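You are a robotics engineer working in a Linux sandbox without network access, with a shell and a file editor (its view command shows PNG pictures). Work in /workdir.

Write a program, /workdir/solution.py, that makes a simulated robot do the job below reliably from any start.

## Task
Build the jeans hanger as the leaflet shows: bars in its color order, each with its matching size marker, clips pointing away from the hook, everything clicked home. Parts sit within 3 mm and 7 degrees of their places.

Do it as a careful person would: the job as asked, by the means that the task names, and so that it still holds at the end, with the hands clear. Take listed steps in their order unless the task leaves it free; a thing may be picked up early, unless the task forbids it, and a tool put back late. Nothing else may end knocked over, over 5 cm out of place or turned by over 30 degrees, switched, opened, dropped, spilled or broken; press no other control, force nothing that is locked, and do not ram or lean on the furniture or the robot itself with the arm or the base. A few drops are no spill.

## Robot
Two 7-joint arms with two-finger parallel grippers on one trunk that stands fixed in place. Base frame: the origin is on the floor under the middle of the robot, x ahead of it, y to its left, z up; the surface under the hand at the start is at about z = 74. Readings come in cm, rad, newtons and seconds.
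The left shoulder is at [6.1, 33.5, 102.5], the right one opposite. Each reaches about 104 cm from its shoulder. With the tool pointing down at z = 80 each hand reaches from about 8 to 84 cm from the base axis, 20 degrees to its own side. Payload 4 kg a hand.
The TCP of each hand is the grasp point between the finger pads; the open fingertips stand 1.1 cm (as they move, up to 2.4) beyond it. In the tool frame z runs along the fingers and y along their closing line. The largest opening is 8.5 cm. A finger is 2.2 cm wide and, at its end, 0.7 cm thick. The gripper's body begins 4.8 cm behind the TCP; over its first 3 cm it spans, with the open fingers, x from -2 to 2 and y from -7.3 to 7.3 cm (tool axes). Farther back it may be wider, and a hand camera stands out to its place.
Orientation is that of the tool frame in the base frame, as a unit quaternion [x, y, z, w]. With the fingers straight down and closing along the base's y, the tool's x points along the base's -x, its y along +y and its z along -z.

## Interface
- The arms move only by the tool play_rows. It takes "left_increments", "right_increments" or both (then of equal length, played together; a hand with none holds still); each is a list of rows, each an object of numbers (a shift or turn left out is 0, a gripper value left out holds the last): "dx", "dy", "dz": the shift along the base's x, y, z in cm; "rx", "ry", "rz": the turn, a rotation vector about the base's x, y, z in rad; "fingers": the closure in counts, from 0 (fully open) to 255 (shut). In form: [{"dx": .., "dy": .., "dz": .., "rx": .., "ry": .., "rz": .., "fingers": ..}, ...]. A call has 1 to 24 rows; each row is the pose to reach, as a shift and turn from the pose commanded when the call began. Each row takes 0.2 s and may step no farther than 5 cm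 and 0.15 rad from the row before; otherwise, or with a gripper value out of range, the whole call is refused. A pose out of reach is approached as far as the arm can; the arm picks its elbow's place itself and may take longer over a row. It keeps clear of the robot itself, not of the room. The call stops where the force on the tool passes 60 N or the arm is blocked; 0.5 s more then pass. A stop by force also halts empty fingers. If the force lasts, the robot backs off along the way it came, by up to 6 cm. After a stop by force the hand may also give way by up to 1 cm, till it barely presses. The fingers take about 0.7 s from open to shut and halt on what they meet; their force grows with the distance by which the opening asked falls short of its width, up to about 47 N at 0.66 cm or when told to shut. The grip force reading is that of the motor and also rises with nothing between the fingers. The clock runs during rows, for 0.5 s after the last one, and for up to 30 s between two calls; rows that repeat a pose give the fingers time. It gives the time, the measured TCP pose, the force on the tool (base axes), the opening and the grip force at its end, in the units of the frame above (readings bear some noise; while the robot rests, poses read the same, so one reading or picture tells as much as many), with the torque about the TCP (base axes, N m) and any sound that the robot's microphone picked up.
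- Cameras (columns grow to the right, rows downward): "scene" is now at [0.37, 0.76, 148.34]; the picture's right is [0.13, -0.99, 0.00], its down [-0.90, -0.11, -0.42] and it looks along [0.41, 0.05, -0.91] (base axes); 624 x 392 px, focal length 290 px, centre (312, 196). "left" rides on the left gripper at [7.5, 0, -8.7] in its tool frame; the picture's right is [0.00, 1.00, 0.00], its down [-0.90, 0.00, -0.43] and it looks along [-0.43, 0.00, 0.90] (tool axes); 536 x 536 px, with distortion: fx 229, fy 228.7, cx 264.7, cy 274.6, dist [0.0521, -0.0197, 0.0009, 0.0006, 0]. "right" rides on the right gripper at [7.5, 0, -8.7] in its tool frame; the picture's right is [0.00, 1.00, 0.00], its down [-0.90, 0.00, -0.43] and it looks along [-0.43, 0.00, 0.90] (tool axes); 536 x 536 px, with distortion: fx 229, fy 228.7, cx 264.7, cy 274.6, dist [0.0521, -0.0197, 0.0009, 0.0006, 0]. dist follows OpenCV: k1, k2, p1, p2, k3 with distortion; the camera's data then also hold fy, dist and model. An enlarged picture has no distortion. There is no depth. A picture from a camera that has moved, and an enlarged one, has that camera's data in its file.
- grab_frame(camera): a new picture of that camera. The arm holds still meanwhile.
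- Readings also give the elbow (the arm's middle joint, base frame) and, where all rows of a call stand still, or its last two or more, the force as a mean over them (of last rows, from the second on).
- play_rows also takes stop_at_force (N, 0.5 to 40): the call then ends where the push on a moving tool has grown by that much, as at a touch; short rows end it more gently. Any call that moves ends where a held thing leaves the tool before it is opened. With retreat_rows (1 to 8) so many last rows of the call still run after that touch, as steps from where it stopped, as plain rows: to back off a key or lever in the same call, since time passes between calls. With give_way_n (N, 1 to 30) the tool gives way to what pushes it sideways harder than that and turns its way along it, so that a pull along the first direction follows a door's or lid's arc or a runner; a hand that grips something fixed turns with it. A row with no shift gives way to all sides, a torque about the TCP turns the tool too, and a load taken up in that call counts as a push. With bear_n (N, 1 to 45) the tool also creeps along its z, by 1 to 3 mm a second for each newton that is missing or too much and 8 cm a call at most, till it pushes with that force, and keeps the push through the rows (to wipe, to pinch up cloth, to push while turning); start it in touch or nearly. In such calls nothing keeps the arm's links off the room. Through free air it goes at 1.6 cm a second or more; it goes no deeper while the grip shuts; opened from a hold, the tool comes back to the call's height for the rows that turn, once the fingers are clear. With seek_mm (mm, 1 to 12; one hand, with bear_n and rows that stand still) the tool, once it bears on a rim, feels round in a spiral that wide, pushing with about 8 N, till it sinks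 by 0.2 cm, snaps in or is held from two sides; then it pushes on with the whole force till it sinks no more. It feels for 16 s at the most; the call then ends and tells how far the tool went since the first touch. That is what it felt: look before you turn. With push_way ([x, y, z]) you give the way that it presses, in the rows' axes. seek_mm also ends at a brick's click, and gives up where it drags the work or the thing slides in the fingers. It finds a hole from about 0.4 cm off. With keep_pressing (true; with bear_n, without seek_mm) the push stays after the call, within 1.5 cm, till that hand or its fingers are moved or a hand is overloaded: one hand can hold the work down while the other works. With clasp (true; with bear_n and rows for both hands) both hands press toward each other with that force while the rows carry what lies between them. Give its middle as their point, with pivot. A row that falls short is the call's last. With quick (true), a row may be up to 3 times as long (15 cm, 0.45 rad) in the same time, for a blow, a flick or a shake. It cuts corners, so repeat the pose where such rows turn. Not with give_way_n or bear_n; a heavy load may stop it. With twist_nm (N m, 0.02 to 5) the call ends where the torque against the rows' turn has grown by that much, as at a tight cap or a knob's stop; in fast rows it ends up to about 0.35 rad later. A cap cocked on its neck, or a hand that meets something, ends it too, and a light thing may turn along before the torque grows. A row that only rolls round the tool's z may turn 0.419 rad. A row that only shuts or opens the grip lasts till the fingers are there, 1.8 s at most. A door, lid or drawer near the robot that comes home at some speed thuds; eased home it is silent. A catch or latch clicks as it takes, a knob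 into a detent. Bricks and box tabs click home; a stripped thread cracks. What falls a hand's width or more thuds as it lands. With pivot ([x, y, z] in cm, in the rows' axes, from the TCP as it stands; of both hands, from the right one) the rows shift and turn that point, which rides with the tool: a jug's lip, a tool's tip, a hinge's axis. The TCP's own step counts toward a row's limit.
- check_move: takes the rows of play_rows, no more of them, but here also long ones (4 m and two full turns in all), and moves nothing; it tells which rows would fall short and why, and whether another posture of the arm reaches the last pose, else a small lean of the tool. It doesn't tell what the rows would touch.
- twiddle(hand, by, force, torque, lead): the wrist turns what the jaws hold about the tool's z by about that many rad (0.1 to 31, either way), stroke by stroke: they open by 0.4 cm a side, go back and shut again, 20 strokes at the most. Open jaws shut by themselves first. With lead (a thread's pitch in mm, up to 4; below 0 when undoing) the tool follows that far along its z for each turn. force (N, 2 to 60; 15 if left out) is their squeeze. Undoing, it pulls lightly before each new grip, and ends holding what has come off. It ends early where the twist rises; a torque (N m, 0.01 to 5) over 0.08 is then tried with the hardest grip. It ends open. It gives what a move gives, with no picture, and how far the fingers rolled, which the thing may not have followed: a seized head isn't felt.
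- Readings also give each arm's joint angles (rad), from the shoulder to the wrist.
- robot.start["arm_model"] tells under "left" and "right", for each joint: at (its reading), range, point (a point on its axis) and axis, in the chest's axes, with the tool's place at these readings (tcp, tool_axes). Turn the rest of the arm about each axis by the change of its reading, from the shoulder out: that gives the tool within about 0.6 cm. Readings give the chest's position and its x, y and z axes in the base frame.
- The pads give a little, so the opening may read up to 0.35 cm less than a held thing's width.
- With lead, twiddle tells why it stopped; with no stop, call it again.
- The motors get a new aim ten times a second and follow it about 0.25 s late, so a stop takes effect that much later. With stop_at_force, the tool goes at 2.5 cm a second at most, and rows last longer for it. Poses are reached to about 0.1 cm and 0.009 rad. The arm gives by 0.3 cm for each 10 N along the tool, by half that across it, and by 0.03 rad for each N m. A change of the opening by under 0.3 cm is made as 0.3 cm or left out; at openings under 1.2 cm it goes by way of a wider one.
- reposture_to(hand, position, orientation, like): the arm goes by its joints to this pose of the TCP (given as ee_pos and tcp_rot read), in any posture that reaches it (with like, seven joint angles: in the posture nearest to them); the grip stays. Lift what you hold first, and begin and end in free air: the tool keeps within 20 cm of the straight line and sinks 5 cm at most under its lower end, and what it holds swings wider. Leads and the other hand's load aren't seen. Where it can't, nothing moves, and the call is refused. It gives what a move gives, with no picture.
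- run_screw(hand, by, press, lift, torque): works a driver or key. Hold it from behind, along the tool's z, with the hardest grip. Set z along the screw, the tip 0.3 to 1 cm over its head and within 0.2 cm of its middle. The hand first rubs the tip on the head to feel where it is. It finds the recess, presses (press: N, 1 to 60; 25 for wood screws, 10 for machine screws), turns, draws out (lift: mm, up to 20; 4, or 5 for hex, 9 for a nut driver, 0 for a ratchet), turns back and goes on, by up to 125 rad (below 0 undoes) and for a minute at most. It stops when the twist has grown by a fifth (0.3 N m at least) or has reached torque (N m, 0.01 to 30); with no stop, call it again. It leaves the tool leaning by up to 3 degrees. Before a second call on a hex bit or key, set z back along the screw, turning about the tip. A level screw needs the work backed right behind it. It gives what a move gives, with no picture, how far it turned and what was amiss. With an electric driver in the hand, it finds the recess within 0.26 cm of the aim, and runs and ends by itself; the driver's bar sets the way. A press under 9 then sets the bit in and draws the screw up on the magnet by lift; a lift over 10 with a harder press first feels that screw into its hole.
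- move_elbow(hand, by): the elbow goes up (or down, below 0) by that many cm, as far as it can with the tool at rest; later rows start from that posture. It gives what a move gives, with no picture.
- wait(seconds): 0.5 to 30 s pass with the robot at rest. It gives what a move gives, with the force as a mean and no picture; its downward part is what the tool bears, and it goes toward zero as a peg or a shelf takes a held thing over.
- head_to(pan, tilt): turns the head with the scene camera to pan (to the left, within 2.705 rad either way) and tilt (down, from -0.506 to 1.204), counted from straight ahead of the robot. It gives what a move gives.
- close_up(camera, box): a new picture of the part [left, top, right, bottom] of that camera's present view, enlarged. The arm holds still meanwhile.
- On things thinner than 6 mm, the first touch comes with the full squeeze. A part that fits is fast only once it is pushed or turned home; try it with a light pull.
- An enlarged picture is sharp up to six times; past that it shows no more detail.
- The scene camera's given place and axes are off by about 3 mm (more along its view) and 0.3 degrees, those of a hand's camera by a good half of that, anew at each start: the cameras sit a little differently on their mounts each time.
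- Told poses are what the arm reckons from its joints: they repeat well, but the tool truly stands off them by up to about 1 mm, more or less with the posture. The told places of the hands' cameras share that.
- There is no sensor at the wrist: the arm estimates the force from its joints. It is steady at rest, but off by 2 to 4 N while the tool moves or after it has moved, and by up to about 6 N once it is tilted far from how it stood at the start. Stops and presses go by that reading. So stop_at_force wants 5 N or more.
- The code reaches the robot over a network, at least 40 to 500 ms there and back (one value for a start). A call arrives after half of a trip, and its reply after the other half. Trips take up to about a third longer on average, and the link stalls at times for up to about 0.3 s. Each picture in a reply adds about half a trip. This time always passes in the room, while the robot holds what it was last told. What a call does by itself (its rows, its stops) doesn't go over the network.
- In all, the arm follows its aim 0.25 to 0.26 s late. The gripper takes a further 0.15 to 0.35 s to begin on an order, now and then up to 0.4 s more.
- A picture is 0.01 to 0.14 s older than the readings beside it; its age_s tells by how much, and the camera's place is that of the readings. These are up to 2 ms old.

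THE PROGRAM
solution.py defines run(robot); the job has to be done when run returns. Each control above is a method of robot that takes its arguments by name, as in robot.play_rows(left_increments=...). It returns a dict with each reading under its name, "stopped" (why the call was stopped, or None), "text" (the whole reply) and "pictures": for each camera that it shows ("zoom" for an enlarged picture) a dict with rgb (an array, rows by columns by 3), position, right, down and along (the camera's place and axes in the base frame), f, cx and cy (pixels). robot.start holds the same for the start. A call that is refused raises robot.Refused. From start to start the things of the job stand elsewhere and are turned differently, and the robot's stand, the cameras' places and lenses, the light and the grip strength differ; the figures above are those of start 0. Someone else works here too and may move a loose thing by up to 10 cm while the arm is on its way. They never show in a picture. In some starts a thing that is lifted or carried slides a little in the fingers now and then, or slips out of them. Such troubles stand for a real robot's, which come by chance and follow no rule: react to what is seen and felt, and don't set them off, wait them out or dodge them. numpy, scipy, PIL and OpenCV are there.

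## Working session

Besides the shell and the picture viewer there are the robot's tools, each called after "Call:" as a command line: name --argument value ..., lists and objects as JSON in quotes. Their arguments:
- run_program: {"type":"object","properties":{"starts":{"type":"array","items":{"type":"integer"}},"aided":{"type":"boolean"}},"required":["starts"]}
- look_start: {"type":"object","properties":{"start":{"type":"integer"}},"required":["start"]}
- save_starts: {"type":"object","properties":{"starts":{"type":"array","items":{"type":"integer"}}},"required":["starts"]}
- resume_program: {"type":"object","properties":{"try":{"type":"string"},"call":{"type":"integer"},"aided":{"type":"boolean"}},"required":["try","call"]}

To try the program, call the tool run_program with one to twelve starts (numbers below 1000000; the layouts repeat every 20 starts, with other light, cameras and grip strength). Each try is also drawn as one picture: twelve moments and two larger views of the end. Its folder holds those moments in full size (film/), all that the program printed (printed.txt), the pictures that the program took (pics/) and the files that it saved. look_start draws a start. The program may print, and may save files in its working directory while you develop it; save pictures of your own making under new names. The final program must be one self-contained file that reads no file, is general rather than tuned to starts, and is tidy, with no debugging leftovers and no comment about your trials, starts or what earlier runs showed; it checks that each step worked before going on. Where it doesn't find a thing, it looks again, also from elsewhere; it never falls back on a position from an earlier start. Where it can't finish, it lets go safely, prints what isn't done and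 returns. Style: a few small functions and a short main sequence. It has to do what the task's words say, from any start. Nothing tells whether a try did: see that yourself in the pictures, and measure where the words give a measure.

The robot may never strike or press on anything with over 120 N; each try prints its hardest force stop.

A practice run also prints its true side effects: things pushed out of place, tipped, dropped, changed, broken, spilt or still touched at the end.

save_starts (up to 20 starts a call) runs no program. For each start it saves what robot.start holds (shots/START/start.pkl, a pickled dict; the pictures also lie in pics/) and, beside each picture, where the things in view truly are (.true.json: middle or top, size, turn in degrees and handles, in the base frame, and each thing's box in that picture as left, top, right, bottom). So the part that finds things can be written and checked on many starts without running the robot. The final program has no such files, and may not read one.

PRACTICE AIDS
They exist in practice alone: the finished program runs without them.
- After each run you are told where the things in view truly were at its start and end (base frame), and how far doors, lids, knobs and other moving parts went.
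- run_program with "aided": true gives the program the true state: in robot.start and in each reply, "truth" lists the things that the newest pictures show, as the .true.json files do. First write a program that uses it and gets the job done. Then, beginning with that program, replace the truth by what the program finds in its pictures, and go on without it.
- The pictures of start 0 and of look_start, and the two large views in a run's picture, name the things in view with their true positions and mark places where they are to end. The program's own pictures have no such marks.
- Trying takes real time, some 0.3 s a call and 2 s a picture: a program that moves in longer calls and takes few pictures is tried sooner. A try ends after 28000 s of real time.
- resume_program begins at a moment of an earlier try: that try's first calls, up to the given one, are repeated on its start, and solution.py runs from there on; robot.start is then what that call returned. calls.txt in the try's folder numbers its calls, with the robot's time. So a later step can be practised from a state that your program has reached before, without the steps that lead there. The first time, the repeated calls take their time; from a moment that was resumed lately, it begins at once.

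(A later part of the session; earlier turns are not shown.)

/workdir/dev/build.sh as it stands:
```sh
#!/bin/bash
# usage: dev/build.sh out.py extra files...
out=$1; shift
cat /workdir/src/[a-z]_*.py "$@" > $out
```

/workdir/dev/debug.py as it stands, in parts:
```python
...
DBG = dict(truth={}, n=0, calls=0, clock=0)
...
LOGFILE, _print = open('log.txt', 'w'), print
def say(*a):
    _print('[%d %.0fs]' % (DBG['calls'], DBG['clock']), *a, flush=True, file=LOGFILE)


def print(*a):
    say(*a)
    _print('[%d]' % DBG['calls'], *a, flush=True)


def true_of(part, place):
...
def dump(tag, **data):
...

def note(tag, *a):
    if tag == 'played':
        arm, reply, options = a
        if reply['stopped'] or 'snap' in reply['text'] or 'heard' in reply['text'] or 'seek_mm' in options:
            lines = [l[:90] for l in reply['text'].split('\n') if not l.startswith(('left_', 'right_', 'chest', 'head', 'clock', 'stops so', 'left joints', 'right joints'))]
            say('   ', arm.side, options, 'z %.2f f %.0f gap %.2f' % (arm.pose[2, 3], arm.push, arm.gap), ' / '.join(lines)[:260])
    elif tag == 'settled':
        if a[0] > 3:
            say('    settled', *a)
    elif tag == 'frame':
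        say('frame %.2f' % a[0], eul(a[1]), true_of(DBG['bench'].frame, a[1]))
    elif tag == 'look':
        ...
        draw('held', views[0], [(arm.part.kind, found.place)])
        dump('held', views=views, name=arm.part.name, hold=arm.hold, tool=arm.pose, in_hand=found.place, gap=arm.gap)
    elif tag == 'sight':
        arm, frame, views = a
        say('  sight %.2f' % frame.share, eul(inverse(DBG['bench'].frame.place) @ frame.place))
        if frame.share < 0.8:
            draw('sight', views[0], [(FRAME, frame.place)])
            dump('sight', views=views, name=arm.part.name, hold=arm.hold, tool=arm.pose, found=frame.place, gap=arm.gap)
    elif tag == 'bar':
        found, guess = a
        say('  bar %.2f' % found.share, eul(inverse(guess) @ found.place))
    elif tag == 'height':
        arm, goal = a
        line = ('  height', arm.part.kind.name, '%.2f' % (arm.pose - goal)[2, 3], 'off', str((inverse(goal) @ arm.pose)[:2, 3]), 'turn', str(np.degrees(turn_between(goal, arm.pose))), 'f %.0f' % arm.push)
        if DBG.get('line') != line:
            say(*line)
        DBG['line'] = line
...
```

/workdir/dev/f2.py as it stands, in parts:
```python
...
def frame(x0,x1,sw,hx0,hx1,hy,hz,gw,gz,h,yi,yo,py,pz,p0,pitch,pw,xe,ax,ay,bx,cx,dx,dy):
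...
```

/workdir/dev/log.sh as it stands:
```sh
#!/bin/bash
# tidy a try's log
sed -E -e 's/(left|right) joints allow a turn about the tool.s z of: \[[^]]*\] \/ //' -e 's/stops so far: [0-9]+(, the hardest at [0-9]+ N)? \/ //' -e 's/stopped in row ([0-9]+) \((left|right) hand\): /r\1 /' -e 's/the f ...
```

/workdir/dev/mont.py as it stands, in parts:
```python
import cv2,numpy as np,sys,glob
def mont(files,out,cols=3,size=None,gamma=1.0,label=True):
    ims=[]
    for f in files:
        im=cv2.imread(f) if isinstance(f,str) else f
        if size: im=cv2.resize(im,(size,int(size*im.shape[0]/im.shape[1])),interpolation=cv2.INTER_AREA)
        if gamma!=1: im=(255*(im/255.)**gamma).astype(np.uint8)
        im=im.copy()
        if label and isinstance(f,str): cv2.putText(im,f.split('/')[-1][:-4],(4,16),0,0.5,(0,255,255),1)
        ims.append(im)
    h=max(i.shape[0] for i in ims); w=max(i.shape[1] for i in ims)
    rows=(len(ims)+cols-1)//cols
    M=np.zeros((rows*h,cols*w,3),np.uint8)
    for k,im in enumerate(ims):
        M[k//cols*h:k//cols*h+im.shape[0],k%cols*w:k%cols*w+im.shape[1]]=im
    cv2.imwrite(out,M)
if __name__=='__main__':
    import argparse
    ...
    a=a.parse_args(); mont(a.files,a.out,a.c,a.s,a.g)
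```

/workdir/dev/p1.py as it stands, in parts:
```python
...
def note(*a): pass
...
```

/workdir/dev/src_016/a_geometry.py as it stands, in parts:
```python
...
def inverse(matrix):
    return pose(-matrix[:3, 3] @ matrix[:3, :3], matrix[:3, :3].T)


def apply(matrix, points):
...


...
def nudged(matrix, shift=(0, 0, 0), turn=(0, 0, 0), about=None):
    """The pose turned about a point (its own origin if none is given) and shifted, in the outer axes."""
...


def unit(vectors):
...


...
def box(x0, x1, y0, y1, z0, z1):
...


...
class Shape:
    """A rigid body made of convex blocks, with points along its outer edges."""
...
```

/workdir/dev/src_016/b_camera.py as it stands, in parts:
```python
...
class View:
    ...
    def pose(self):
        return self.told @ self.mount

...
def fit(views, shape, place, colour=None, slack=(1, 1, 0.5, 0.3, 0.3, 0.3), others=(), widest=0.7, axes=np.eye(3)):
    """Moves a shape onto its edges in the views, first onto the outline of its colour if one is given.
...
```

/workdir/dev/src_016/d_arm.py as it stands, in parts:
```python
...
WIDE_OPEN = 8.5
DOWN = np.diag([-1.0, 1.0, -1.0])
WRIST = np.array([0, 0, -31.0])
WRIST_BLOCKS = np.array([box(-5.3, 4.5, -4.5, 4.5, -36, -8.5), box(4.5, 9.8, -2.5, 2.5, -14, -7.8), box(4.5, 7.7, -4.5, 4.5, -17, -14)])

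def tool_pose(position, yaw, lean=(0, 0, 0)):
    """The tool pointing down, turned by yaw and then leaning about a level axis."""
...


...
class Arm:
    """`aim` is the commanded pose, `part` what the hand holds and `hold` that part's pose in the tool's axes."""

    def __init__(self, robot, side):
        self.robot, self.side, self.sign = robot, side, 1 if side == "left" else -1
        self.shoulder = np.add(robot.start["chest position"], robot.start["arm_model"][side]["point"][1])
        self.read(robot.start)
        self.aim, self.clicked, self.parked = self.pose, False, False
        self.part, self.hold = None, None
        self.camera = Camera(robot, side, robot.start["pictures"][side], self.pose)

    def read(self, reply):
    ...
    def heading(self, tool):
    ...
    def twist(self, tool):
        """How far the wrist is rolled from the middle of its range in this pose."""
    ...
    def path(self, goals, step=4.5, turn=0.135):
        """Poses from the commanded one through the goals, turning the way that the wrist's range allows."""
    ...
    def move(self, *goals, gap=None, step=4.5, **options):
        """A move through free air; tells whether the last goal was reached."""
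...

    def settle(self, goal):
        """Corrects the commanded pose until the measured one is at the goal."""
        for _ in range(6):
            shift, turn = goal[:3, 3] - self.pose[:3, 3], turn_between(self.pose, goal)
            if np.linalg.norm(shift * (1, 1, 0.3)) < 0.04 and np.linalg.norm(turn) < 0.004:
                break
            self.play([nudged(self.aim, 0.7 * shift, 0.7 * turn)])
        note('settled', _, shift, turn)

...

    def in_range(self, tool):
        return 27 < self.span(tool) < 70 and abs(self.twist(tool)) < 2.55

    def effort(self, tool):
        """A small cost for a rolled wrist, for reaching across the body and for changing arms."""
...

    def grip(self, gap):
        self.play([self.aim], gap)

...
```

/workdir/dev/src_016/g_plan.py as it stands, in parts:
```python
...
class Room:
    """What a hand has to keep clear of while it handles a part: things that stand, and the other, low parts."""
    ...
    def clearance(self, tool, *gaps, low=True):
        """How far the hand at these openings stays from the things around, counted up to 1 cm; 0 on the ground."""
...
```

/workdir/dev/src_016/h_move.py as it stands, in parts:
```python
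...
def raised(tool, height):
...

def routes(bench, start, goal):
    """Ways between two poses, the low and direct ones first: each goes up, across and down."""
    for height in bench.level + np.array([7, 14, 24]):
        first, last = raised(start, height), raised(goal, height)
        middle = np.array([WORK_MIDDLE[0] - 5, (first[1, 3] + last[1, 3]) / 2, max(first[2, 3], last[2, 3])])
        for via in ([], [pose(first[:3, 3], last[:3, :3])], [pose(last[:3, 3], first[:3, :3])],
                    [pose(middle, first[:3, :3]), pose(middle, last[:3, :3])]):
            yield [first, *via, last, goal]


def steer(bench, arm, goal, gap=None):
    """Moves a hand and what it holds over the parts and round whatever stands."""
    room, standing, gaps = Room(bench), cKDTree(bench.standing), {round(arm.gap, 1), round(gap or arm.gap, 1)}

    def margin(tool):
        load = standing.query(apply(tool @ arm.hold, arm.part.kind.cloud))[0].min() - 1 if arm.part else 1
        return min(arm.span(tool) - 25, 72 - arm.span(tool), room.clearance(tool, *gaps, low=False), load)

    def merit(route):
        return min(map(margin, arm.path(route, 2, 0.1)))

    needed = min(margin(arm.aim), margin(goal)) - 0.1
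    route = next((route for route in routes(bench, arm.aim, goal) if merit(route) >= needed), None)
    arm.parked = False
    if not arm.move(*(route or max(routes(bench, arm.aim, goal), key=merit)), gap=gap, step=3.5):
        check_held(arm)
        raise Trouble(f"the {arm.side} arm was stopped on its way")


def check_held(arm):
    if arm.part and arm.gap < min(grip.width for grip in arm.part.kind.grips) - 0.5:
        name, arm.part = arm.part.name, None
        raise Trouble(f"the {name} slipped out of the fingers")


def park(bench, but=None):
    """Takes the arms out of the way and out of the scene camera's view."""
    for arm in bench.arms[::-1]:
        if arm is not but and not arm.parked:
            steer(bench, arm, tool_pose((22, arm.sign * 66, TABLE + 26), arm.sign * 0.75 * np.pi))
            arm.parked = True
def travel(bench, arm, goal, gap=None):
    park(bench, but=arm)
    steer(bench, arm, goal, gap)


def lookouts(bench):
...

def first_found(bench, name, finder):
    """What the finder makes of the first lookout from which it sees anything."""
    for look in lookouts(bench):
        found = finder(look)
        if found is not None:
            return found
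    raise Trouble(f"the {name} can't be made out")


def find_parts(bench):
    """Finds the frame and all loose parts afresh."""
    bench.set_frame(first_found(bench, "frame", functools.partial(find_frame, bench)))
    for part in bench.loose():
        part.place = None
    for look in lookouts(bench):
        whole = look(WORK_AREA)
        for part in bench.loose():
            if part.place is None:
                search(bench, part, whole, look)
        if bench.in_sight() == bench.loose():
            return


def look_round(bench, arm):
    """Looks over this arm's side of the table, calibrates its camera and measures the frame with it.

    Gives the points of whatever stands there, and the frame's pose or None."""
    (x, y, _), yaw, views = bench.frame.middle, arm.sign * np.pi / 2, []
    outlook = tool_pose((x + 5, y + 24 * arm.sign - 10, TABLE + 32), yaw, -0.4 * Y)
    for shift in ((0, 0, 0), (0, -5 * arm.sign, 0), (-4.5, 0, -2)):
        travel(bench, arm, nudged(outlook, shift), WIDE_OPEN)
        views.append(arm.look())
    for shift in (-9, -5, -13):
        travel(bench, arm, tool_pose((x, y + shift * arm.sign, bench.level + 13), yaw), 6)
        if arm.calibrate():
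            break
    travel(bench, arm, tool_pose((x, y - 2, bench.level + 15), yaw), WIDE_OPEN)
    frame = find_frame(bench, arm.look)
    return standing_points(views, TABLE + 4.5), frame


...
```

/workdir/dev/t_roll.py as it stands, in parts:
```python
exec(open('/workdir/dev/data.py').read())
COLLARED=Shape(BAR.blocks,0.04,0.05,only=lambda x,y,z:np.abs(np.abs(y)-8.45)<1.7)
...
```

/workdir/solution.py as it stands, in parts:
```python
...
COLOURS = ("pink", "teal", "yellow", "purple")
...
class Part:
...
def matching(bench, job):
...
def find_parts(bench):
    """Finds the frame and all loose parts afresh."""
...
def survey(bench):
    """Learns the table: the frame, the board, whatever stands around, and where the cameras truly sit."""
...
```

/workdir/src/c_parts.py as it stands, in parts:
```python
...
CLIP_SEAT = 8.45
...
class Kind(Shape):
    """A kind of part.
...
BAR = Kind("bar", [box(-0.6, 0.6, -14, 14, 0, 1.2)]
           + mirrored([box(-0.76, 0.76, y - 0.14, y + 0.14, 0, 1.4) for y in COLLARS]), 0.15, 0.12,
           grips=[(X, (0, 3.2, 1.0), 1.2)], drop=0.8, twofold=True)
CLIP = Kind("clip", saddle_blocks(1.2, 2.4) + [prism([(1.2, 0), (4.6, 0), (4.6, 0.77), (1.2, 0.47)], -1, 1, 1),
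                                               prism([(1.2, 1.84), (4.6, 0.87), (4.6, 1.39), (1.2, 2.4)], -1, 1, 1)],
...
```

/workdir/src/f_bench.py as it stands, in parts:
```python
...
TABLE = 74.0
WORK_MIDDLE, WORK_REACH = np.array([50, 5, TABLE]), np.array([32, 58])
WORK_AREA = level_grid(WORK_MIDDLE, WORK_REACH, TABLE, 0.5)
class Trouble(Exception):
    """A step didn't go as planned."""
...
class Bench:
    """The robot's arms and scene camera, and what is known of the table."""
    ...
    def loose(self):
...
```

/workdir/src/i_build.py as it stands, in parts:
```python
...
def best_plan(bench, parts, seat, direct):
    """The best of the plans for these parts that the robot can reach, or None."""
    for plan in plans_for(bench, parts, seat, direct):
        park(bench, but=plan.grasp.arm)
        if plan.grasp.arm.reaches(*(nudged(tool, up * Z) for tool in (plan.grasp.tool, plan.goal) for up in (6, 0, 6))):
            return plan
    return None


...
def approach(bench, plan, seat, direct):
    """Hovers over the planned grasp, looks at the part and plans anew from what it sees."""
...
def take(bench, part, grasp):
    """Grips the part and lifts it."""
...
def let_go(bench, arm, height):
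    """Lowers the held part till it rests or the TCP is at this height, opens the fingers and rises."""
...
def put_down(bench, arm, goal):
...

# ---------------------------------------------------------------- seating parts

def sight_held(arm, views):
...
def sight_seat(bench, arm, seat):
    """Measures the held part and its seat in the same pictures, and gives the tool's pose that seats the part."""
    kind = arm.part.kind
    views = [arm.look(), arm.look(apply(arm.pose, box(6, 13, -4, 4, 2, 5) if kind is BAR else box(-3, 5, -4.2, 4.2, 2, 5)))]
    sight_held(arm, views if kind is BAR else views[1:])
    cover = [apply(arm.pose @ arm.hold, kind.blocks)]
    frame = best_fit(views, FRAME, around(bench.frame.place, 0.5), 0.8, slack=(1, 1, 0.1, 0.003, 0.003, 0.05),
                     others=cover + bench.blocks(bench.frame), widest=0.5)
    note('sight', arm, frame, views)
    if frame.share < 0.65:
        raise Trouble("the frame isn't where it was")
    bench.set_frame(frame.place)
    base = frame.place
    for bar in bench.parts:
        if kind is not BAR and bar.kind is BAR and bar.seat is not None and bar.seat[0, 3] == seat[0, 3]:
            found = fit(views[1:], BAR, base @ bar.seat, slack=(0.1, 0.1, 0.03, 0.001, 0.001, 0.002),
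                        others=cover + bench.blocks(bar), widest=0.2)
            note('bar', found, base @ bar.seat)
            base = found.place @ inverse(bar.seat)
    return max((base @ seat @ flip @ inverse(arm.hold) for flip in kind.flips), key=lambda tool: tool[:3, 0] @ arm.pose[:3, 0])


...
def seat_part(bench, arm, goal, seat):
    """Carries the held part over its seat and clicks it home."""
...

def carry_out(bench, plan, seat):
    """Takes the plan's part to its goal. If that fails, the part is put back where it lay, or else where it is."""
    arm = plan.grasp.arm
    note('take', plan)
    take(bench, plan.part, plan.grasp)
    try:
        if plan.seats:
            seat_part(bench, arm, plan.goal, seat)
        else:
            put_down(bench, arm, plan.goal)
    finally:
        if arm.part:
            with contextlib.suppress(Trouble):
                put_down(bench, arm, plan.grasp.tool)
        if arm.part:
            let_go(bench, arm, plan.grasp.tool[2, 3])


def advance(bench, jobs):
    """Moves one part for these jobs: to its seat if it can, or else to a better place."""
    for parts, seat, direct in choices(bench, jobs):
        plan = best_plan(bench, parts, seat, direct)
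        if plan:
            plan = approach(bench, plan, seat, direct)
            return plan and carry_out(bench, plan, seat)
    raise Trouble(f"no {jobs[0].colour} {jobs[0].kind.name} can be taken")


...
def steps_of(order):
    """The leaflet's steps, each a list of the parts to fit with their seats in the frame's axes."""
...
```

```bash
cd /workdir; python3 - <<'EOF'
def sub(f,a,b):
    s=open(f).read(); assert s.count(a)==1,(f,a,s.count(a)); open(f,'w').write(s.replace(a,b))
def between(f,a,b,new):
    s=open(f).read(); i=s.index(a); j=s.index(b,i); open(f,'w').write(s[:i]+new+s[j:])
f='src/d_arm.py'
sub(f,"WRIST = np.array([0, 0, -31.0])\n","UPPER_ARM, FOREARM, WRIST = 42.0, 31.4, np.array([0, 0, -31.0])\n")
sub(f,'''    """`aim` is the commanded pose, `part` what the hand holds and `hold` that part's pose in the tool's axes."""''',
'''    """`aim` is the commanded pose, `part` what the hand holds and `hold` that part's pose in the tool's axes.

    An arm that is `aloft` stands high over the table, where it moves by its joints."""''')
sub(f,"self.aim, self.clicked, self.parked = self.pose, False, False","self.aim, self.clicked, self.aloft, self.parked = self.pose, False, True, False")
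sub(f,'''    def settle(self, goal):''','''    def swing(self, goal):
        """Goes by the joints, into the posture with the elbow up and the shoulder facing the work."""
        like = [-self.sign * self.heading(goal), 0.4, 0, 1.3, 0, 1.3, -self.sign * self.twist(goal)]
        reply = self.robot.reposture_to(hand=self.side, position=goal[:3, 3].tolist(), like=like,
                                        orientation=Rotation.from_matrix(goal[:3, :3]).as_quat().tolist())
        self.read(reply)
        note('played', self, reply, {'swing': 1})
        self.aim, self.parked = self.pose, False
        return not reply["stopped"]

    def settle(self, goal):''')
sub(f,'''    def in_range(self, tool):''','''    def slant(self, tool):
        """How far the upper arm is from upright in this pose. Rows that take it through upright flip the shoulder."""
        span = self.span(tool)
        spread = np.arccos(min((UPPER_ARM ** 2 + span ** 2 - FOREARM ** 2) / (2 * UPPER_ARM * span), 1))
        return np.arccos((apply(tool, WRIST) - self.shoulder)[2] / span) - spread

    def in_range(self, tool):''')
f='src/h_move.py'
between(f,"def routes(","def first_found(",'''def routes(bench, start, goal):
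    """Ways between two poses, the low and direct ones first: each goes up, across and down."""
    for height in bench.level + np.array([7, 14, 21]):
        first, last = raised(start, height), raised(goal, height)
        middle = np.array([WORK_MIDDLE[0] - 4, (first[1, 3] + last[1, 3]) / 2, height])
        for via in ([], [pose(first[:3, 3], last[:3, :3])], [pose(last[:3, 3], first[:3, :3])],
                    [pose(middle, first[:3, :3]), pose(middle, last[:3, :3])]):
            yield [first, *via, last, goal]


def gate(bench, arm):
    """Where an arm changes between moving in rows, low over the work, and swinging high above it."""
    return tool_pose((46, 25 * arm.sign, bench.level + 21), np.pi)


def check_way(arm, arrived):
    check_held(arm)
    if not arrived:
        raise Trouble(f"the {arm.side} arm was stopped on its way")


def check_held(arm):
    if arm.part and arm.gap < min(grip.width for grip in arm.part.kind.grips) - 0.5:
        name, arm.part = arm.part.name, None
        raise Trouble(f"the {name} slipped out of the fingers")


def descend(bench, arm):
    if arm.aloft:
        check_way(arm, arm.swing(gate(bench, arm)))
        arm.aloft = False


def steer(bench, arm, goal, gap=None):
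    """Moves a hand and what it holds over the parts and round whatever stands."""
    room, standing, gaps = Room(bench), cKDTree(bench.standing), {round(arm.gap, 1), round(gap or arm.gap, 1)}

    def margins(tool):
        load = standing.query(apply(tool @ arm.hold, arm.part.kind.cloud))[0].min() - 1 if arm.part else 1
        return np.minimum([room.clearance(tool, *gaps, low=False), load, (arm.span(tool) - 25) / 4,
                           (72 - arm.span(tool)) / 4, 4 * arm.slant(tool)], 1)

    def shortfall(route):
        return np.maximum(needed - np.min([margins(tool) for tool in arm.path(route, 2, 0.1)], 0), 0).sum()

    descend(bench, arm)
    needed = np.minimum(margins(arm.aim), margins(goal)) - 0.1
    route = next((route for route in routes(bench, arm.aim, goal) if not shortfall(route)), None)
    check_way(arm, arm.move(*(route or min(routes(bench, arm.aim, goal), key=shortfall)), gap=gap, step=3.5))


def soar(bench, arm, goal):
    """Rises clear of the work and swings to a pose high above the table."""
    if not arm.aloft:
        try:
            steer(bench, arm, gate(bench, arm))
        except Trouble:
            arm.move(raised(arm.aim, bench.level + 21))
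    arm.aloft = True
    check_way(arm, arm.swing(goal))


def park(bench, but=None):
    """Takes the arms out of the way and out of the scene camera's view."""
    for arm in bench.arms[::-1]:
        if arm is not but and not arm.parked:
            soar(bench, arm, tool_pose((28, arm.sign * 72, bench.level + 21), arm.sign * 0.75 * np.pi))
            arm.parked = True


def travel(bench, arm, goal, gap=None):
    park(bench, but=arm)
    steer(bench, arm, goal, gap)


def lookouts(bench):
    """Gives the scene camera's way of taking pictures, and then a hand camera's from one place after another."""
    park(bench)
    yield bench.scene.close_up
    for arm, (x, y, lean) in itertools.product(bench.arms[::-1], ((48, 8, 0.7), (36, 8, 0), (36, 42, 0), (50, 35, 0.7))):
        park(bench, but=arm)
        soar(bench, arm, tool_pose((x, arm.sign * y, TABLE + 26), np.pi, -lean * Y))
        arm.grip(WIDE_OPEN)
        yield arm.look


''')
sub(f,'''    for shift in ((0, 0, 0), (0, -5 * arm.sign, 0), (-4.5, 0, -2)):
        travel(bench, arm, nudged(outlook, shift), WIDE_OPEN)
''','''    park(bench, but=arm)
    for shift in ((0, 0, 0), (0, -5 * arm.sign, 0), (-4.5, 0, -2)):
        soar(bench, arm, nudged(outlook, shift))
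''')
sub(f,'''    for part in bench.loose():
        part.place = None
    for look in lookouts(bench):
        whole = look(WORK_AREA)
        for part in bench.loose():
            if part.place is None:
''','''    for part in bench.loose():
        part.place = None
    for look in lookouts(bench):
        whole = look(WORK_AREA)
        for part in bench.loose():
            if part.place is None:
''')
f='src/i_build.py'
sub(f,'''        park(bench, but=plan.grasp.arm)
''','''        park(bench, but=plan.grasp.arm)
        descend(bench, plan.grasp.arm)
''')
sub(f,'''# ---------------------------------------------------------------- seating parts
''','''# ---------------------------------------------------------------- turning a bar that has rolled over

def roll_of(arm):
    """By how many quarter turns about the tool's x the held bar is rolled, as its collars show it."""
    view, held = arm.look(apply(arm.pose, box(3, 8, -3, 3, 2, 3))), arm.pose @ arm.hold
    fits = {quarters: fit([view], COLLARED, nudged(held, turn=quarters * np.pi / 2 * arm.pose[:3, 0], about=apply(held, 0.6 * Z)),
                          slack=(0.5, 0.05, 0.3, 0.01, 0.05, 0.01), axes=arm.pose[:3, :3], widest=0.5)
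            for quarters in (0, 1, -1, 2)}
    note('roll', arm, view, fits)
    return max(fits, key=lambda quarters: fits[quarters].merit - 10 * abs(quarters))


def hand_over(bench, giver, way):
    """Passes the held bar to the other hand, which takes it a quarter turn (`way`, 1 or -1) round its length."""
    taker = bench.arms[giver is bench.arms[0]]
    bar = giver.hold @ pose(0.6 * Z)
    between = pose(bar[:3, 3], way * np.pi / 2 * X) @ pose(turn=np.pi * Z) @ pose(-bar[:3, 3])
    sway = way * giver.sign
    middle = tool_pose((min(bench.frame.middle[0], 46), 0, bench.level + 12), np.pi / 2 * (1 + sway) + 0.45 * way)
    meeting = middle @ pose(turn=-way * np.pi / 4 * X) @ pose(-bar[:3, 3])
    travel(bench, giver, meeting)
    grasp = giver.pose @ between
    steer(bench, taker, grasp @ pose(-7 * Z), 3.5)
    check_way(taker, taker.move(grasp, step=1, stop_at_force=10))
    taker.grip(0)
    if abs(taker.gap - giver.gap) > 0.15:
        taker.move(grasp @ pose(-7 * Z), gap=3.5, step=1)
        raise Trouble(f"the {taker.side} hand missed the {giver.part.name}")
    taker.part, taker.hold, giver.part = giver.part, giver.hold, None
    giver.grip(3.5)
    giver.move(giver.aim @ pose(-7 * Z), step=2)
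    return taker


def right_way_up(bench, arm):
    """Passes the held bar from hand to hand till it is upright in the fingers, and gives the arm that holds it."""
    for _ in range(4):
        quarters = roll_of(arm)
        if not quarters:
            break
        arm = hand_over(bench, arm, int(np.sign(quarters)))
    return arm


# ---------------------------------------------------------------- seating parts
''')
f='src/c_parts.py'
sub(f,"CLIP = Kind(","COLLARED = Shape(BAR.blocks, 0.04, 0.05, only=lambda x, y, z: np.abs(np.abs(y) - CLIP_SEAT) < 1.7)\nCLIP = Kind(")
EOF
cat > /tmp/a.py <<'EOF'
exec(open('/workdir/dev/data.py').read())
st=pickle.load(open(f'/workdir/shots/4/start.pkl','rb'))
class R: start=st; Refused=KeyError
b=Bench(R)
hold=inverse(pose((0,3.2,2.88),np.column_stack([Y,X,-Z]))); bar=hold@pose(.6*Z); print(bar)
for fx in (40,46):
 for giver in b.arms:
  for way in (1,-1):
    taker=b.arms[giver is b.arms[0]]
    between = pose(bar[:3, 3], way * np.pi / 2 * X) @ pose(turn=np.pi * Z) @ pose(-bar[:3, 3])
    sway=way*giver.sign
    middle = tool_pose((fx, 0, 86.6), np.pi / 2 * (1 + sway) + 0.45 * way)
    meeting = middle @ pose(turn=-way * np.pi / 4 * X) @ pose(-bar[:3, 3]); g=meeting@between
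    print(fx,giver.side,way,*['%s wr %s sp %.0f tw %.2f sl %.2f |'%(a.side[0],apply(t,WRIST).round(),a.span(t),a.twist(t),a.slant(t)) for a,t in ((giver,meeting),(taker,g))])
EOF
python3 /tmp/a.py
```

```text
[[ 0.    1.    0.   -3.2 ]
 [ 1.    0.    0.    0.  ]
 [ 0.    0.   -1.    2.28]
 [ 0.    0.    0.    1.  ]]
40 left 1 l wr [ 33.  23. 110.] sp 30 tw 0.84 sl 0.47 | r wr [ 47. -23. 110.] sp 44 tw -2.95 sl 0.65 |
40 left -1 l wr [ 47.  23. 110.] sp 43 tw 2.95 sl 0.64 | r wr [ 33. -23. 110.] sp 30 tw -0.83 sl 0.47 |
40 right 1 r wr [ 47. -23. 110.] sp 44 tw -2.95 sl 0.65 | l wr [ 33.  23. 110.] sp 30 tw 0.84 sl 0.47 |
40 right -1 r wr [ 33. -23. 110.] sp 30 tw -0.83 sl 0.47 | l wr [ 47.  23. 110.] sp 43 tw 2.95 sl 0.64 |
46 left 1 l wr [ 39.  23. 110.] sp 35 tw 0.77 sl 0.53 | r wr [ 53. -23. 110.] sp 49 tw -2.91 sl 0.73 |
46 left -1 l wr [ 53.  23. 110.] sp 49 tw 2.92 sl 0.73 | r wr [ 39. -23. 110.] sp 36 tw -0.77 sl 0.54 |
46 right 1 r wr [ 53. -23. 110.] sp 49 tw -2.91 sl 0.73 | l wr [ 39.  23. 110.] sp 35 tw 0.77 sl 0.53 |
46 right -1 r wr [ 39. -23. 110.] sp 36 tw -0.77 sl 0.54 | l wr [ 53.  23. 110.] sp 49 tw 2.92 sl 0.73 |
```

```bash
cd /workdir; cat > /tmp/a.py <<'EOF'
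exec(open('/workdir/dev/data.py').read())
st=pickle.load(open(f'/workdir/shots/4/start.pkl','rb'))
class R: start=st; Refused=KeyError
b=Bench(R)
def exact(a,t):
    h=a.heading(t); r=np.array([np.cos(h),np.sin(h),0]); s=a.slant(t); E=a.shoulder+42*(np.sin(s)*r+np.cos(s)*Z); f=unit(apply(t,WRIST)-E); z=t[:3,2]
    ax=unit(np.cross(f,z)); n=np.cross(Z,r)
    return np.arctan2(np.cross(-ax,t[:3,1])@-z,-ax@t[:3,1]), np.arccos(f@z), np.arctan2(np.cross(n,ax)@f,n@ax)
print(exact(b.arms[0],b.arms[0].pose),b.arms[0].twist(b.arms[0].pose),st['left_joint angles'])
hold=inverse(pose((0,3.2,2.88),np.column_stack([Y,X,-Z]))); bar=hold@pose(.6*Z)
for fx in (40,46):
 for off in (-0.45,0,0.45):
  giver=b.arms[0]
  for way in (1,):
    taker=b.arms[giver is b.arms[0]]
    between = pose(bar[:3, 3], way * np.pi / 2 * X) @ pose(turn=np.pi * Z) @ pose(-bar[:3, 3])
    sway=way*giver.sign
    middle = tool_pose((fx, 0, 86.6), np.pi / 2 * (1 + sway) + off * way)
    meeting = middle @ pose(turn=-way * np.pi / 4 * X) @ pose(-bar[:3, 3]); g=meeting@between
    print(fx,off,giver.side,way,*['%s wr %s sp %.0f tw %.2f sl %.2f %s|'%(a.side[0],apply(t,WRIST).round(),a.span(t),a.twist(t),a.slant(t),np.round(exact(a,t),2)) for a,t in ((giver,meeting),(taker,g))])
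EOF
python3 /tmp/a.py
```

```text
(np.float64(-2.696962970817779), np.float64(1.3266385747083593), np.float64(1.3419218109764854e-17)) -2.696962970817779 [0.14, 0.597, -0.527, 1.269, 0.295, 1.353, 2.485]
40 -0.45 left 1 l wr [ 53.  20. 110.] sp 50 tw -0.17 sl 0.74 [-0.75  1.1  -0.9 ]| r wr [ 27. -20. 110.] sp 26 tw 2.12 sl 0.43 [-1.8   0.59  2.41]|
40 0 left 1 l wr [ 43.  24. 110.] sp 39 tw 0.26 sl 0.58 [-0.84  0.79 -1.31]| r wr [ 37. -24. 110.] sp 34 tw 2.83 sl 0.51 [-2.14  0.75  1.46]|
40 0.45 left 1 l wr [ 33.  23. 110.] sp 30 tw 0.84 sl 0.47 [-1.18  0.58 -2.11]| r wr [ 47. -23. 110.] sp 44 tw -2.95 sl 0.65 [-2.27  1.04  0.93]|
46 -0.45 left 1 l wr [ 59.  20. 110.] sp 55 tw -0.20 sl 0.83 [-0.65  1.2  -0.84]| r wr [ 33. -20. 110.] sp 31 tw 2.23 sl 0.49 [-1.99  0.54  2.15]|
46 0 left 1 l wr [ 49.  24. 110.] sp 45 tw 0.23 sl 0.66 [-0.7   0.84 -1.18]| r wr [ 43. -24. 110.] sp 39 tw 2.88 sl 0.58 [-2.3   0.79  1.31]|
46 0.45 left 1 l wr [ 39.  23. 110.] sp 35 tw 0.77 sl 0.53 [-0.97  0.56 -1.87]| r wr [ 53. -23. 110.] sp 49 tw -2.91 sl 0.73 [-2.36  1.13  0.87]|
```

```bash
cd /workdir; python3 - <<'EOF'
def sub(f,a,b):
    s=open(f).read(); assert s.count(a)==1,(f,a,s.count(a)); open(f,'w').write(s.replace(a,b))
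def between(f,a,b,new):
    s=open(f).read(); i=s.index(a); j=s.index(b,i); open(f,'w').write(s[:i]+new+s[j:])
f='src/i_build.py'
between(f,"def hand_over(","def right_way_up(",'''def hand_over(bench, giver, way):
    """Passes the held bar to the other hand, which takes it a quarter turn (`way`, 1 or -1) round its length."""
    taker, grip = bench.arms[giver is bench.arms[0]], pose(-apply(giver.hold, 0.6 * Z))
    middle = tool_pose((46, 0, bench.level + 12), np.pi / 2 * (1 + way * giver.sign) + 0.45 * way)
    travel(bench, giver, middle @ pose(turn=-way * np.pi / 4 * X) @ grip)
    grasp = giver.pose @ inverse(grip) @ pose(turn=way * np.pi / 2 * X) @ pose(turn=np.pi * Z) @ grip
    steer(bench, taker, grasp @ pose(-7 * Z), 3.5)
    if taker.move(grasp, step=1, stop_at_force=10):
        taker.grip(0)
    held = abs(taker.gap - giver.gap) < 0.15
    note('handed', giver.gap, taker.gap, giver.push, taker.push)
    if held:
        taker.part, taker.hold, giver.part = giver.part, giver.hold, None
    free = giver if held else taker
    free.grip(3.5)
    free.move(free.aim @ pose(-7 * Z), step=2)
    if not held:
        raise Trouble(f"the {taker.side} hand missed the bar")
    return taker


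''')
between(f,"def carry_out(","def advance(",'''def put_back(bench, arm, tool):
    """Puts what the hand holds down at this pose, or else where it is."""
    if arm.part and arm.in_range(tool):
        with contextlib.suppress(Trouble):
            put_down(bench, arm, tool)
    if arm.part:
        let_go(bench, arm, tool[2, 3])


def carry_out(bench, plan, seat):
    """Takes the plan's part to its goal. If that fails, the part is put back."""
    arm, goal = plan.grasp.arm, plan.goal
    note('take', plan)
    take(bench, plan.part, plan.grasp)
    try:
        if plan.seats and plan.part.kind is BAR:
            arm = right_way_up(bench, arm)
            goal = min(arm.poses_for(bench.frame.place @ seat), key=lambda tool: (not arm.in_range(tool), arm.effort(tool)))
        if plan.seats:
            seat_part(bench, arm, goal, seat)
        else:
            put_down(bench, arm, goal)
    finally:
        for arm in bench.arms:
            put_back(bench, arm, plan.grasp.tool)


''')
sub(f,"    return max((base @ seat @ flip @ inverse(arm.hold) for flip in kind.flips), key=lambda tool: tool[:3, 0] @ arm.pose[:3, 0])",
"    return max(arm.poses_for(base @ seat), key=lambda tool: tool[:3, 0] @ arm.pose[:3, 0])")
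sub('src/d_arm.py','''    def grip(self, gap):''','''    def poses_for(self, place):
        """The tool's poses that bring the held part to this place."""
        return [place @ flip @ inverse(self.hold) for flip in self.part.kind.flips]

    def grip(self, gap):''')
f='dev/debug.py'
sub(f,'''        if reply['stopped'] or 'snap' in reply['text']''','''        print_joints(arm, reply, options)
        if reply['stopped'] or 'out of reach' in reply['text'] or 'snap' in reply['text']''')
sub(f,'''def note(tag, *a):
''','''JOINTS = open('joints.txt', 'w')


def print_joints(arm, reply, options):
    _print(DBG['calls'], round(reply['clock']), arm.side[0], 'S' if 'swing' in options else 'R', *np.round(arm.pose[:3, 3]), *np.round(reply[arm.side + '_joint angles'], 2),
           round(arm.slant(arm.pose), 2), round(arm.twist(arm.pose), 2), file=JOINTS, flush=True)


def note(tag, *a):
''')
sub(f,'''    elif tag == 'bar':''','''    elif tag == 'roll':
        arm, view, fits = a
        say('  roll', {k: (round(f.merit), round(float(f.share), 2)) for k, f in fits.items()}, true_of(arm.part, arm.pose @ arm.hold))
        dump('roll', view=view, hold=arm.hold, tool=arm.pose, name=arm.part.name)
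    elif tag == 'bar':''')
EOF
cat > dev/p2.py <<'EOF'

def _run(robot):
    bench = Bench(robot)
    survey(bench)
    steps = steps_of(COLOURS)
    bench.parts = [Part(job.kind, job.colour) for step in steps[1:] + steps[:1] for job in step]
    find_parts(bench)
    for way, job in zip((1, -1), steps[1]):
        plan = approach(bench, best_plan(bench, matching(bench, job), job.seat, True), job.seat, True)
        arm = plan.grasp.arm
        take(bench, plan.part, plan.grasp)
        roll_of(arm)
        arm = hand_over(bench, arm, way)
        q = roll_of(arm)
        arm = hand_over(bench, arm, -way)
        roll_of(arm)
        put_down(bench, arm, plan.grasp.tool)
        advance(bench, [job])
    park(bench)
EOF
dev/build.sh solution.py dev/debug.py dev/p2.py
```

```text
(no output)
```

Call:
run_program --starts '[0]' --aided true

```text
start 0: the program ran to its end; ended at 569 s after 254 calls; force stops 0; side effects: none; picture: runs/018_start0/film.png
truly, at the start (base frame, cm): hanger frame middle [45.1, 4.4, 75.4], turned -90.0 degrees; hanger hook middle [34.5, 26.1, 75.7], turned -90.0 degrees; pink hanger bar middle [45.1, 39.5, 75.3], turned -90.0 degrees; teal hanger bar middle [45.1, 48.5, 75.3], turned -90.0 degrees; yellow hanger bar middle [45.1, 35.0, 75.3], turned -90.0 degrees; purple hanger bar middle [45.1, 44.0, 75.3], turned -90.0 degrees; hanger clip middle [38.8, -21.4, 75.8], turned -84.0 degrees; hanger clip middle [44.7, -21.4, 75.8], turned -98.0 degrees; hanger clip middle [53.0, -18.0, 75.6], turned -13.0 degrees; hanger clip middle [63.7, -24.9, 75.3], turned 38.0 degrees; hanger clip middle [38.4, -30.4, 75.8], turned -98.0 degrees; hanger clip middle [47.6, -29.7, 75.6], turned 92.0 degrees; hanger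 clip middle [51.1, -37.6, 75.0], turned 153.0 degrees; hanger clip middle [59.9, -31.7, 75.6], turned 3.0 degrees; pink size marker middle [30.2, -17.4, 75.7], turned -37.0 degrees; teal size marker middle [34.4, -37.6, 75.0], turned -18.0 degrees
truly, at the end (base frame, cm): hanger frame middle [45.1, 4.3, 75.4], turned -90.0 degrees; hanger hook middle [34.5, 26.1, 75.7], turned -90.0 degrees; pink hanger bar middle [45.1, 11.5, 76.1], turned -90.0 degrees; teal hanger bar middle [45.1, 4.0, 76.1], turned -90.0 degrees; yellow hanger bar middle [45.1, 35.0, 75.3], turned -90.0 degrees; purple hanger bar middle [45.1, 44.0, 75.3], turned -90.0 degrees; hanger clip middle [38.8, -21.4, 75.8], turned -84.0 degrees; hanger clip middle [44.7, -21.4, 75.8], turned -98.0 degrees; hanger clip middle [53.1, -18.0, 75.6], turned -13.0 degrees; hanger clip middle [63.7, -24.9, 75.3], turned 39.0 degrees; hanger clip middle [38.4, -30.4, 75.8], turned -98.0 degrees; hanger clip middle [47.6, -29.7, 75.6], turned 92.0 degrees; hanger clip middle [51.1, -37.6, 75.0], turned 153.0 degrees; hanger clip middle [59.9, -31.7, 75.6], turned 3.0 degrees; pink size marker middle [30.2, -17.4, 75.7], turned -37.0 degrees; teal size marker middle [34.4, -37.6, 75.0], turned -18.0 degrees
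[254] real 653 s cpu 44
```

```bash
cd /workdir; dev/log.sh 018_start0 | cut -c1-210; awk '$1<75 || ($1>=75 && $1<110)' runs/018_start0/joints.txt | awk '$4=="S" || NR%2==0' | head -60
```

```text
[6 10s] frame 0.98 [ 45.15 4.61 74.81 0.25 -0.13 -89.7 ] err [0.04 0.22 0.21] yaw 0 tilt 0/0
[16 30s] left calibrate 1.0 [-0.01 0.09 -0.5 ]
[19 32s] frame 0.83 [ 45.12 4.39 74.66 0. -0.01 -89.92] err [ 0.02 -0.01 0.06] yaw 0 tilt 0/0
[30 70s] right calibrate 0.9914529914529915 [0.07 0.08 0.12]
[33 73s] frame 0.95 [ 45.18 4.47 74.9 0.01 0.1 -89.87] err [0.08 0.07 0.3 ] yaw 0 tilt 0/0
[37 90s] frame 0.98 [ 45.15 4.61 74.81 0.24 -0.13 -89.7 ] err [0.04 0.21 0.21] yaw 0 tilt 0/0
[40 90s] frame 0.97 [ 45.2 4.48 74.75 0.07 -0.04 -89.89] err [0.1 0.08 0.15] yaw 0 tilt 0/0
[56 90s] search yellow marker 0.70 [ 50.33 -49.7 75.88] 0.85
[59 90s] search black hook 0.31 [52.31 57.73 75.83] 0.47
[64 132s] look pink bar 1.69 [45.1 39.61 74.62 -0. 0. 90.06] err [0. 0.11 0.02] yaw 0 tilt 0/0
[71 141s] roll {0: (207, 0.99), 1: (147, 0.92), -1: (149, 0.92), 2: (151, 0.98)} err [0.03 0.07 0.03] yaw 0 tilt 0/0
[77 164s] handed 1.19 1.19 0.3 1.0
[80 167s] roll {0: (70, 0.7), 1: (173, 0.98), -1: (41, 0.65), 2: (42, 0.67)} err [-0. -0.13 0.05] yaw -1 tilt 44/45
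[88 200s] handed 1.19 1.19 0.4 1.2
[91 203s] roll {0: (127, 0.82), 1: (39, 0.66), -1: (66, 0.71), 2: (157, 1.0)} err [0.21 0.17 0.2 ] yaw -0 tilt 45/135
[97 224s] left {'stop_at_force': 6} z 77.83 f 4 gap 1.19 r9 touch
[103 229s] look pink bar 1.62 [45.18 39.69 74.8 -0. 0. 90.25] err [-0.02 0.09 0.2 ] yaw 0 tilt 0/180
[104 229s] TAKE pink bar left seat cost 0.0 w 1.2 o 2.4 0 0 [48.38 39.71 77.68] [48.39 11.63 78.46]
[110 238s] roll {0: (118, 0.8), 1: (51, 0.68), -1: (57, 0.69), 2: (155, 0.99)} err [-0.03 0.01 0.19] yaw 0 tilt 0/180
[116 260s] handed 1.19 1.19 -0.1 2.3
[119 263s] roll {0: (112, 0.79), 1: (93, 0.78), -1: (174, 0.99), 2: (78, 0.77)} err [-0.2 -0.01 0.31] yaw -0 tilt 45/135
[127 296s] handed 1.19 1.19 0.5 1.7
[130 300s] roll {0: (205, 0.99), 1: (139, 0.94), -1: (157, 0.94), 2: (152, 0.98)} err [ 0.17 -0. 0.1 ] yaw 0 tilt 45/45
[137 317s] held bar 0.88 [ 0.08 -0.18 0. 1.13 0.08 -0.09] err [0.06 0.08 0.07] yaw 0 tilt 1/0 gap 1.19
[137 317s] sight 0.96 [ 0.05 -0.14 -0.11 -0.2 0.02 -0.01]
[144 326s] settled 5 [0.07 0.08 0.01] [-0. 0. 0.]
[145 328s] left {'stop_at_force': 6} z 78.52 f 2 gap 1.19 r7 touch
[145 328s] height bar 0.15 off [ 0.04 -0.04] turn [0.01 0.47 0.07] f 2
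[147 331s] left {'bear_n': 28, } z 78.33 f 29 gap 1.19 heard: snap
[147 331s] height bar -0.04 off [ 0.06 -0.02] turn [ 0.01 -0.44 -0.04] f 29
[149 335s] SEATED pink bar True
[152 339s] look teal bar 1.78 [45.08 48.61 74.6 -0. 0. 90.09] err [-0.02 0.11 -0. ] yaw 0 tilt 0/0
[159 348s] roll {0: (200, 0.98), 1: (108, 0.85), -1: (104, 0.84), 2: (154, 0.99)} err [-0.05 0.06 -0. ] yaw 0 tilt 0/0
[165 369s] handed 1.19 1.19 -0.2 2.4
[168 372s] roll {0: (109, 0.78), 1: (74, 0.73), -1: (148, 0.92), 2: (60, 0.72)} err [-0.06 -0.15 0.02] yaw 0 tilt 45/45
[176 405s] handed 1.19 1.19 0.1 1.1
[179 408s] roll {0: (123, 0.81), 1: (-23, 0.49), -1: (66, 0.71), 2: (154, 0.99)} err [-0.12 0.22 0.27] yaw -0 tilt 45/135
[185 430s] left {'stop_at_force': 6} z 78.07 f 1 gap 1.19 r9 touch
[191 435s] look teal bar 1.72 [45.12 48.74 74.79 0. 0. 90.26] err [0.02 0.14 0.19] yaw 0 tilt 0/180
[192 435s] TAKE teal bar left seat cost 0.0 w 1.2 o 2.4 0 0 [48.32 48.76 77.66] [48.26 4.08 78.46]
[198 444s] roll {0: (121, 0.81), 1: (63, 0.71), -1: (67, 0.72), 2: (157, 1.0)} err [-0.02 0.03 0.17] yaw 0 tilt 0/180
[204 466s] handed 1.19 1.19 0.4 1.0
[207 469s] roll {0: (150, 0.87), 1: (139, 0.91), -1: (173, 0.98), 2: (82, 0.79)} err [-0.04 0.08 0.34] yaw -0 tilt 45/135
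[215 503s] handed 1.19 1.19 0.3 0.4
[218 506s] roll {0: (208, 0.99), 1: (149, 0.92), -1: (121, 0.89), 2: (156, 0.99)} err [0.09 0.01 0.01] yaw 0 tilt 45/45
[225 524s] held bar 0.94 [ 0.07 -0.07 0.14 1.25 0.01 0. ] err [-0.01 0.03 0.11] yaw -0 tilt 2/0 gap 1.19
[225 524s] sight 0.92 [-0.03 0. -0.14 -0.15 0.05 -0.01]
[232 532s] settled 5 [-0.03 0.06 0.01] [-0. 0. 0.]
[233 534s] left {'stop_at_force': 6} z 78.51 f 1 gap 1.19 r7 touch
[233 534s] height bar 0.24 off [0.02 0.02] turn [ 0.05 0.76 -0.17] f 1
[235 537s] height bar 0.12 off [0.05 0.06] turn [ 0.05 -0.5 0.17] f 28
[240 547s] left {'stop_at_force': 6} z 79.10 f 3 gap 0.00 r10 touch
[241 548s] pushing z 79.10 f 6 False
[242 549s] pushing z 79.09 f 10 False
[243 550s] pushing z 79.08 f 14 False
[244 551s] pushing z 79.08 f 18 False
[245 552s] pushing z 79.07 f 22 False
[246 552s] pushing z 79.07 f 26 False
[247 554s] pushing z 79.06 f 30 False
[248 554s] pushing z 79.05 f 32 False
[249 555s] pushing z 79.08 f 36 False
[250 556s] pushing z 79.07 f 40 False
[251 557s] left {} z 78.97 f 42 gap 0.00 heard: snap
[251 557s] pushing z 78.97 f 42 True
[252 559s] SEATED teal bar True
[254 568s] real 653 s cpu 44
1 4 r S 28.0 -72.0 96.0 -1.27 0.44 -0.3 1.63 0.14 1.1 1.72 0.41 1.83
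2 8 l S 28.0 72.0 96.0 -1.26 0.43 -0.29 1.63 0.13 1.1 1.73 0.4 -1.84
8 16 l S 50.0 19.0 106.0 -0.0 0.16 -0.49 1.74 0.32 0.92 0.94 0.13 -1.13
10 18 l S 50.0 14.0 106.0 0.38 0.19 -0.2 1.69 0.31 0.95 0.86 0.19 -1.01
12 20 l S 46.0 19.0 104.0 -0.0 0.07 -0.51 1.9 0.3 0.84 0.9 0.05 -1.07
14 26 l S 46.0 25.0 96.0 -0.12 0.37 -0.43 1.75 0.18 1.06 -0.37 0.33 0.22
17 32 l R 45.0 3.0 89.0 0.2 0.72 -0.78 1.54 0.55 1.1 0.46 0.59 -0.9
21 50 l S 28.0 72.0 95.0 -1.28 0.44 -0.31 1.63 0.15 1.1 1.71 0.4 -1.84
22 54 r S 50.0 -29.0 106.0 -0.35 0.08 -0.49 1.83 0.12 0.85 1.38 0.07 1.45
24 56 r S 50.0 -24.0 106.0 -0.12 0.1 -0.42 1.8 0.2 0.87 1.18 0.09 1.3
26 58 r S 46.0 -30.0 104.0 -0.24 -0.02 -0.35 1.98 0.06 0.78 1.43 -0.02 1.43
28 66 r S 46.0 -25.0 95.0 -0.12 0.36 -0.43 1.76 0.17 1.05 -0.36 0.33 -0.2
31 73 r R 45.0 3.0 90.0 0.34 0.78 -0.74 1.41 0.55 1.17 0.41 0.67 0.82
35 90 r S 28.0 -72.0 96.0 -1.27 0.43 -0.3 1.62 0.14 1.11 1.72 0.41 1.83
61 129 l S 46.0 25.0 96.0 -0.1 0.36 -0.4 1.75 0.16 1.06 -0.35 0.33 0.21
63 132 l R 48.0 40.0 84.0 -0.39 0.58 -0.32 1.86 0.26 0.74 -0.08 0.55 -0.14
67 136 l R 48.0 40.0 80.0 -0.36 0.64 -0.29 1.88 0.28 0.66 -0.11 0.62 -0.14
69 139 l R 48.0 40.0 78.0 -0.34 0.7 -0.26 1.9 0.3 0.58 -0.13 0.68 -0.14
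72 145 l R 48.0 3.0 88.0 -0.36 0.78 -0.97 2.16 -0.36 -0.13 -0.34 0.53 0.78
73 152 r S 46.0 -25.0 96.0 -0.11 0.36 -0.41 1.75 0.16 1.06 -0.36 0.33 -0.2
74 157 r R 46.0 -9.0 94.0 0.07 0.62 -0.08 1.62 -0.66 1.24 -2.25 0.63 -2.57
76 162 r R 44.0 -3.0 88.0 0.17 0.72 -0.08 1.7 -0.82 1.09 -2.4 0.72 -2.92
78 165 l R 48.0 3.0 88.0 -0.36 0.78 -0.97 2.16 -0.36 -0.13 -0.34 0.53 0.77
81 170 l R 46.0 25.0 96.0 -0.25 0.39 -0.6 1.74 0.24 1.08 -0.44 0.33 0.21
82 177 l S 28.0 72.0 96.0 -1.26 0.43 -0.29 1.62 0.13 1.1 1.72 0.4 -1.84
83 182 r R 48.0 -3.0 88.0 -0.37 0.8 -0.98 2.15 -0.51 -0.12 -0.18 0.54 -0.76
84 189 l S 46.0 25.0 96.0 -0.11 0.36 -0.41 1.75 0.16 1.06 -0.36 0.33 0.21
85 194 l R 46.0 9.0 94.0 0.07 0.63 -0.08 1.62 -0.66 1.24 -2.25 0.62 2.57
87 199 l R 44.0 3.0 88.0 0.17 0.73 -0.08 1.7 -0.82 1.1 -2.4 0.72 2.93
89 202 r R 48.0 -3.0 88.0 -0.37 0.8 -0.99 2.16 -0.5 -0.13 -0.18 0.54 -0.76
92 206 r R 46.0 -25.0 96.0 -0.18 0.37 -0.51 1.75 0.2 1.07 -0.39 0.33 -0.21
93 214 r S 28.0 -72.0 96.0 -1.26 0.43 -0.28 1.63 0.13 1.1 1.72 0.4 1.83
94 218 l R 48.0 36.0 83.0 -0.35 0.6 -0.33 1.85 0.17 0.76 -0.31 0.57 0.14
96 221 l R 48.0 40.0 80.0 -0.37 0.66 -0.31 1.89 0.32 0.64 -0.14 0.63 -0.14
98 224 l R 48.0 40.0 78.0 -0.35 0.7 -0.29 1.9 0.33 0.59 -0.15 0.67 -0.14
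100 228 l R 48.0 40.0 83.0 -0.39 0.6 -0.33 1.87 0.28 0.72 -0.11 0.56 -0.14
105 232 l R 48.0 40.0 83.0 -0.39 0.61 -0.33 1.87 0.28 0.72 -0.11 0.57 -0.14
107 235 l R 48.0 40.0 78.0 -0.35 0.7 -0.28 1.9 0.33 0.58 -0.14 0.67 -0.14
109 238 l R 48.0 40.0 83.0 -0.38 0.6 -0.32 1.86 0.28 0.72 -0.1 0.57 -0.14
```

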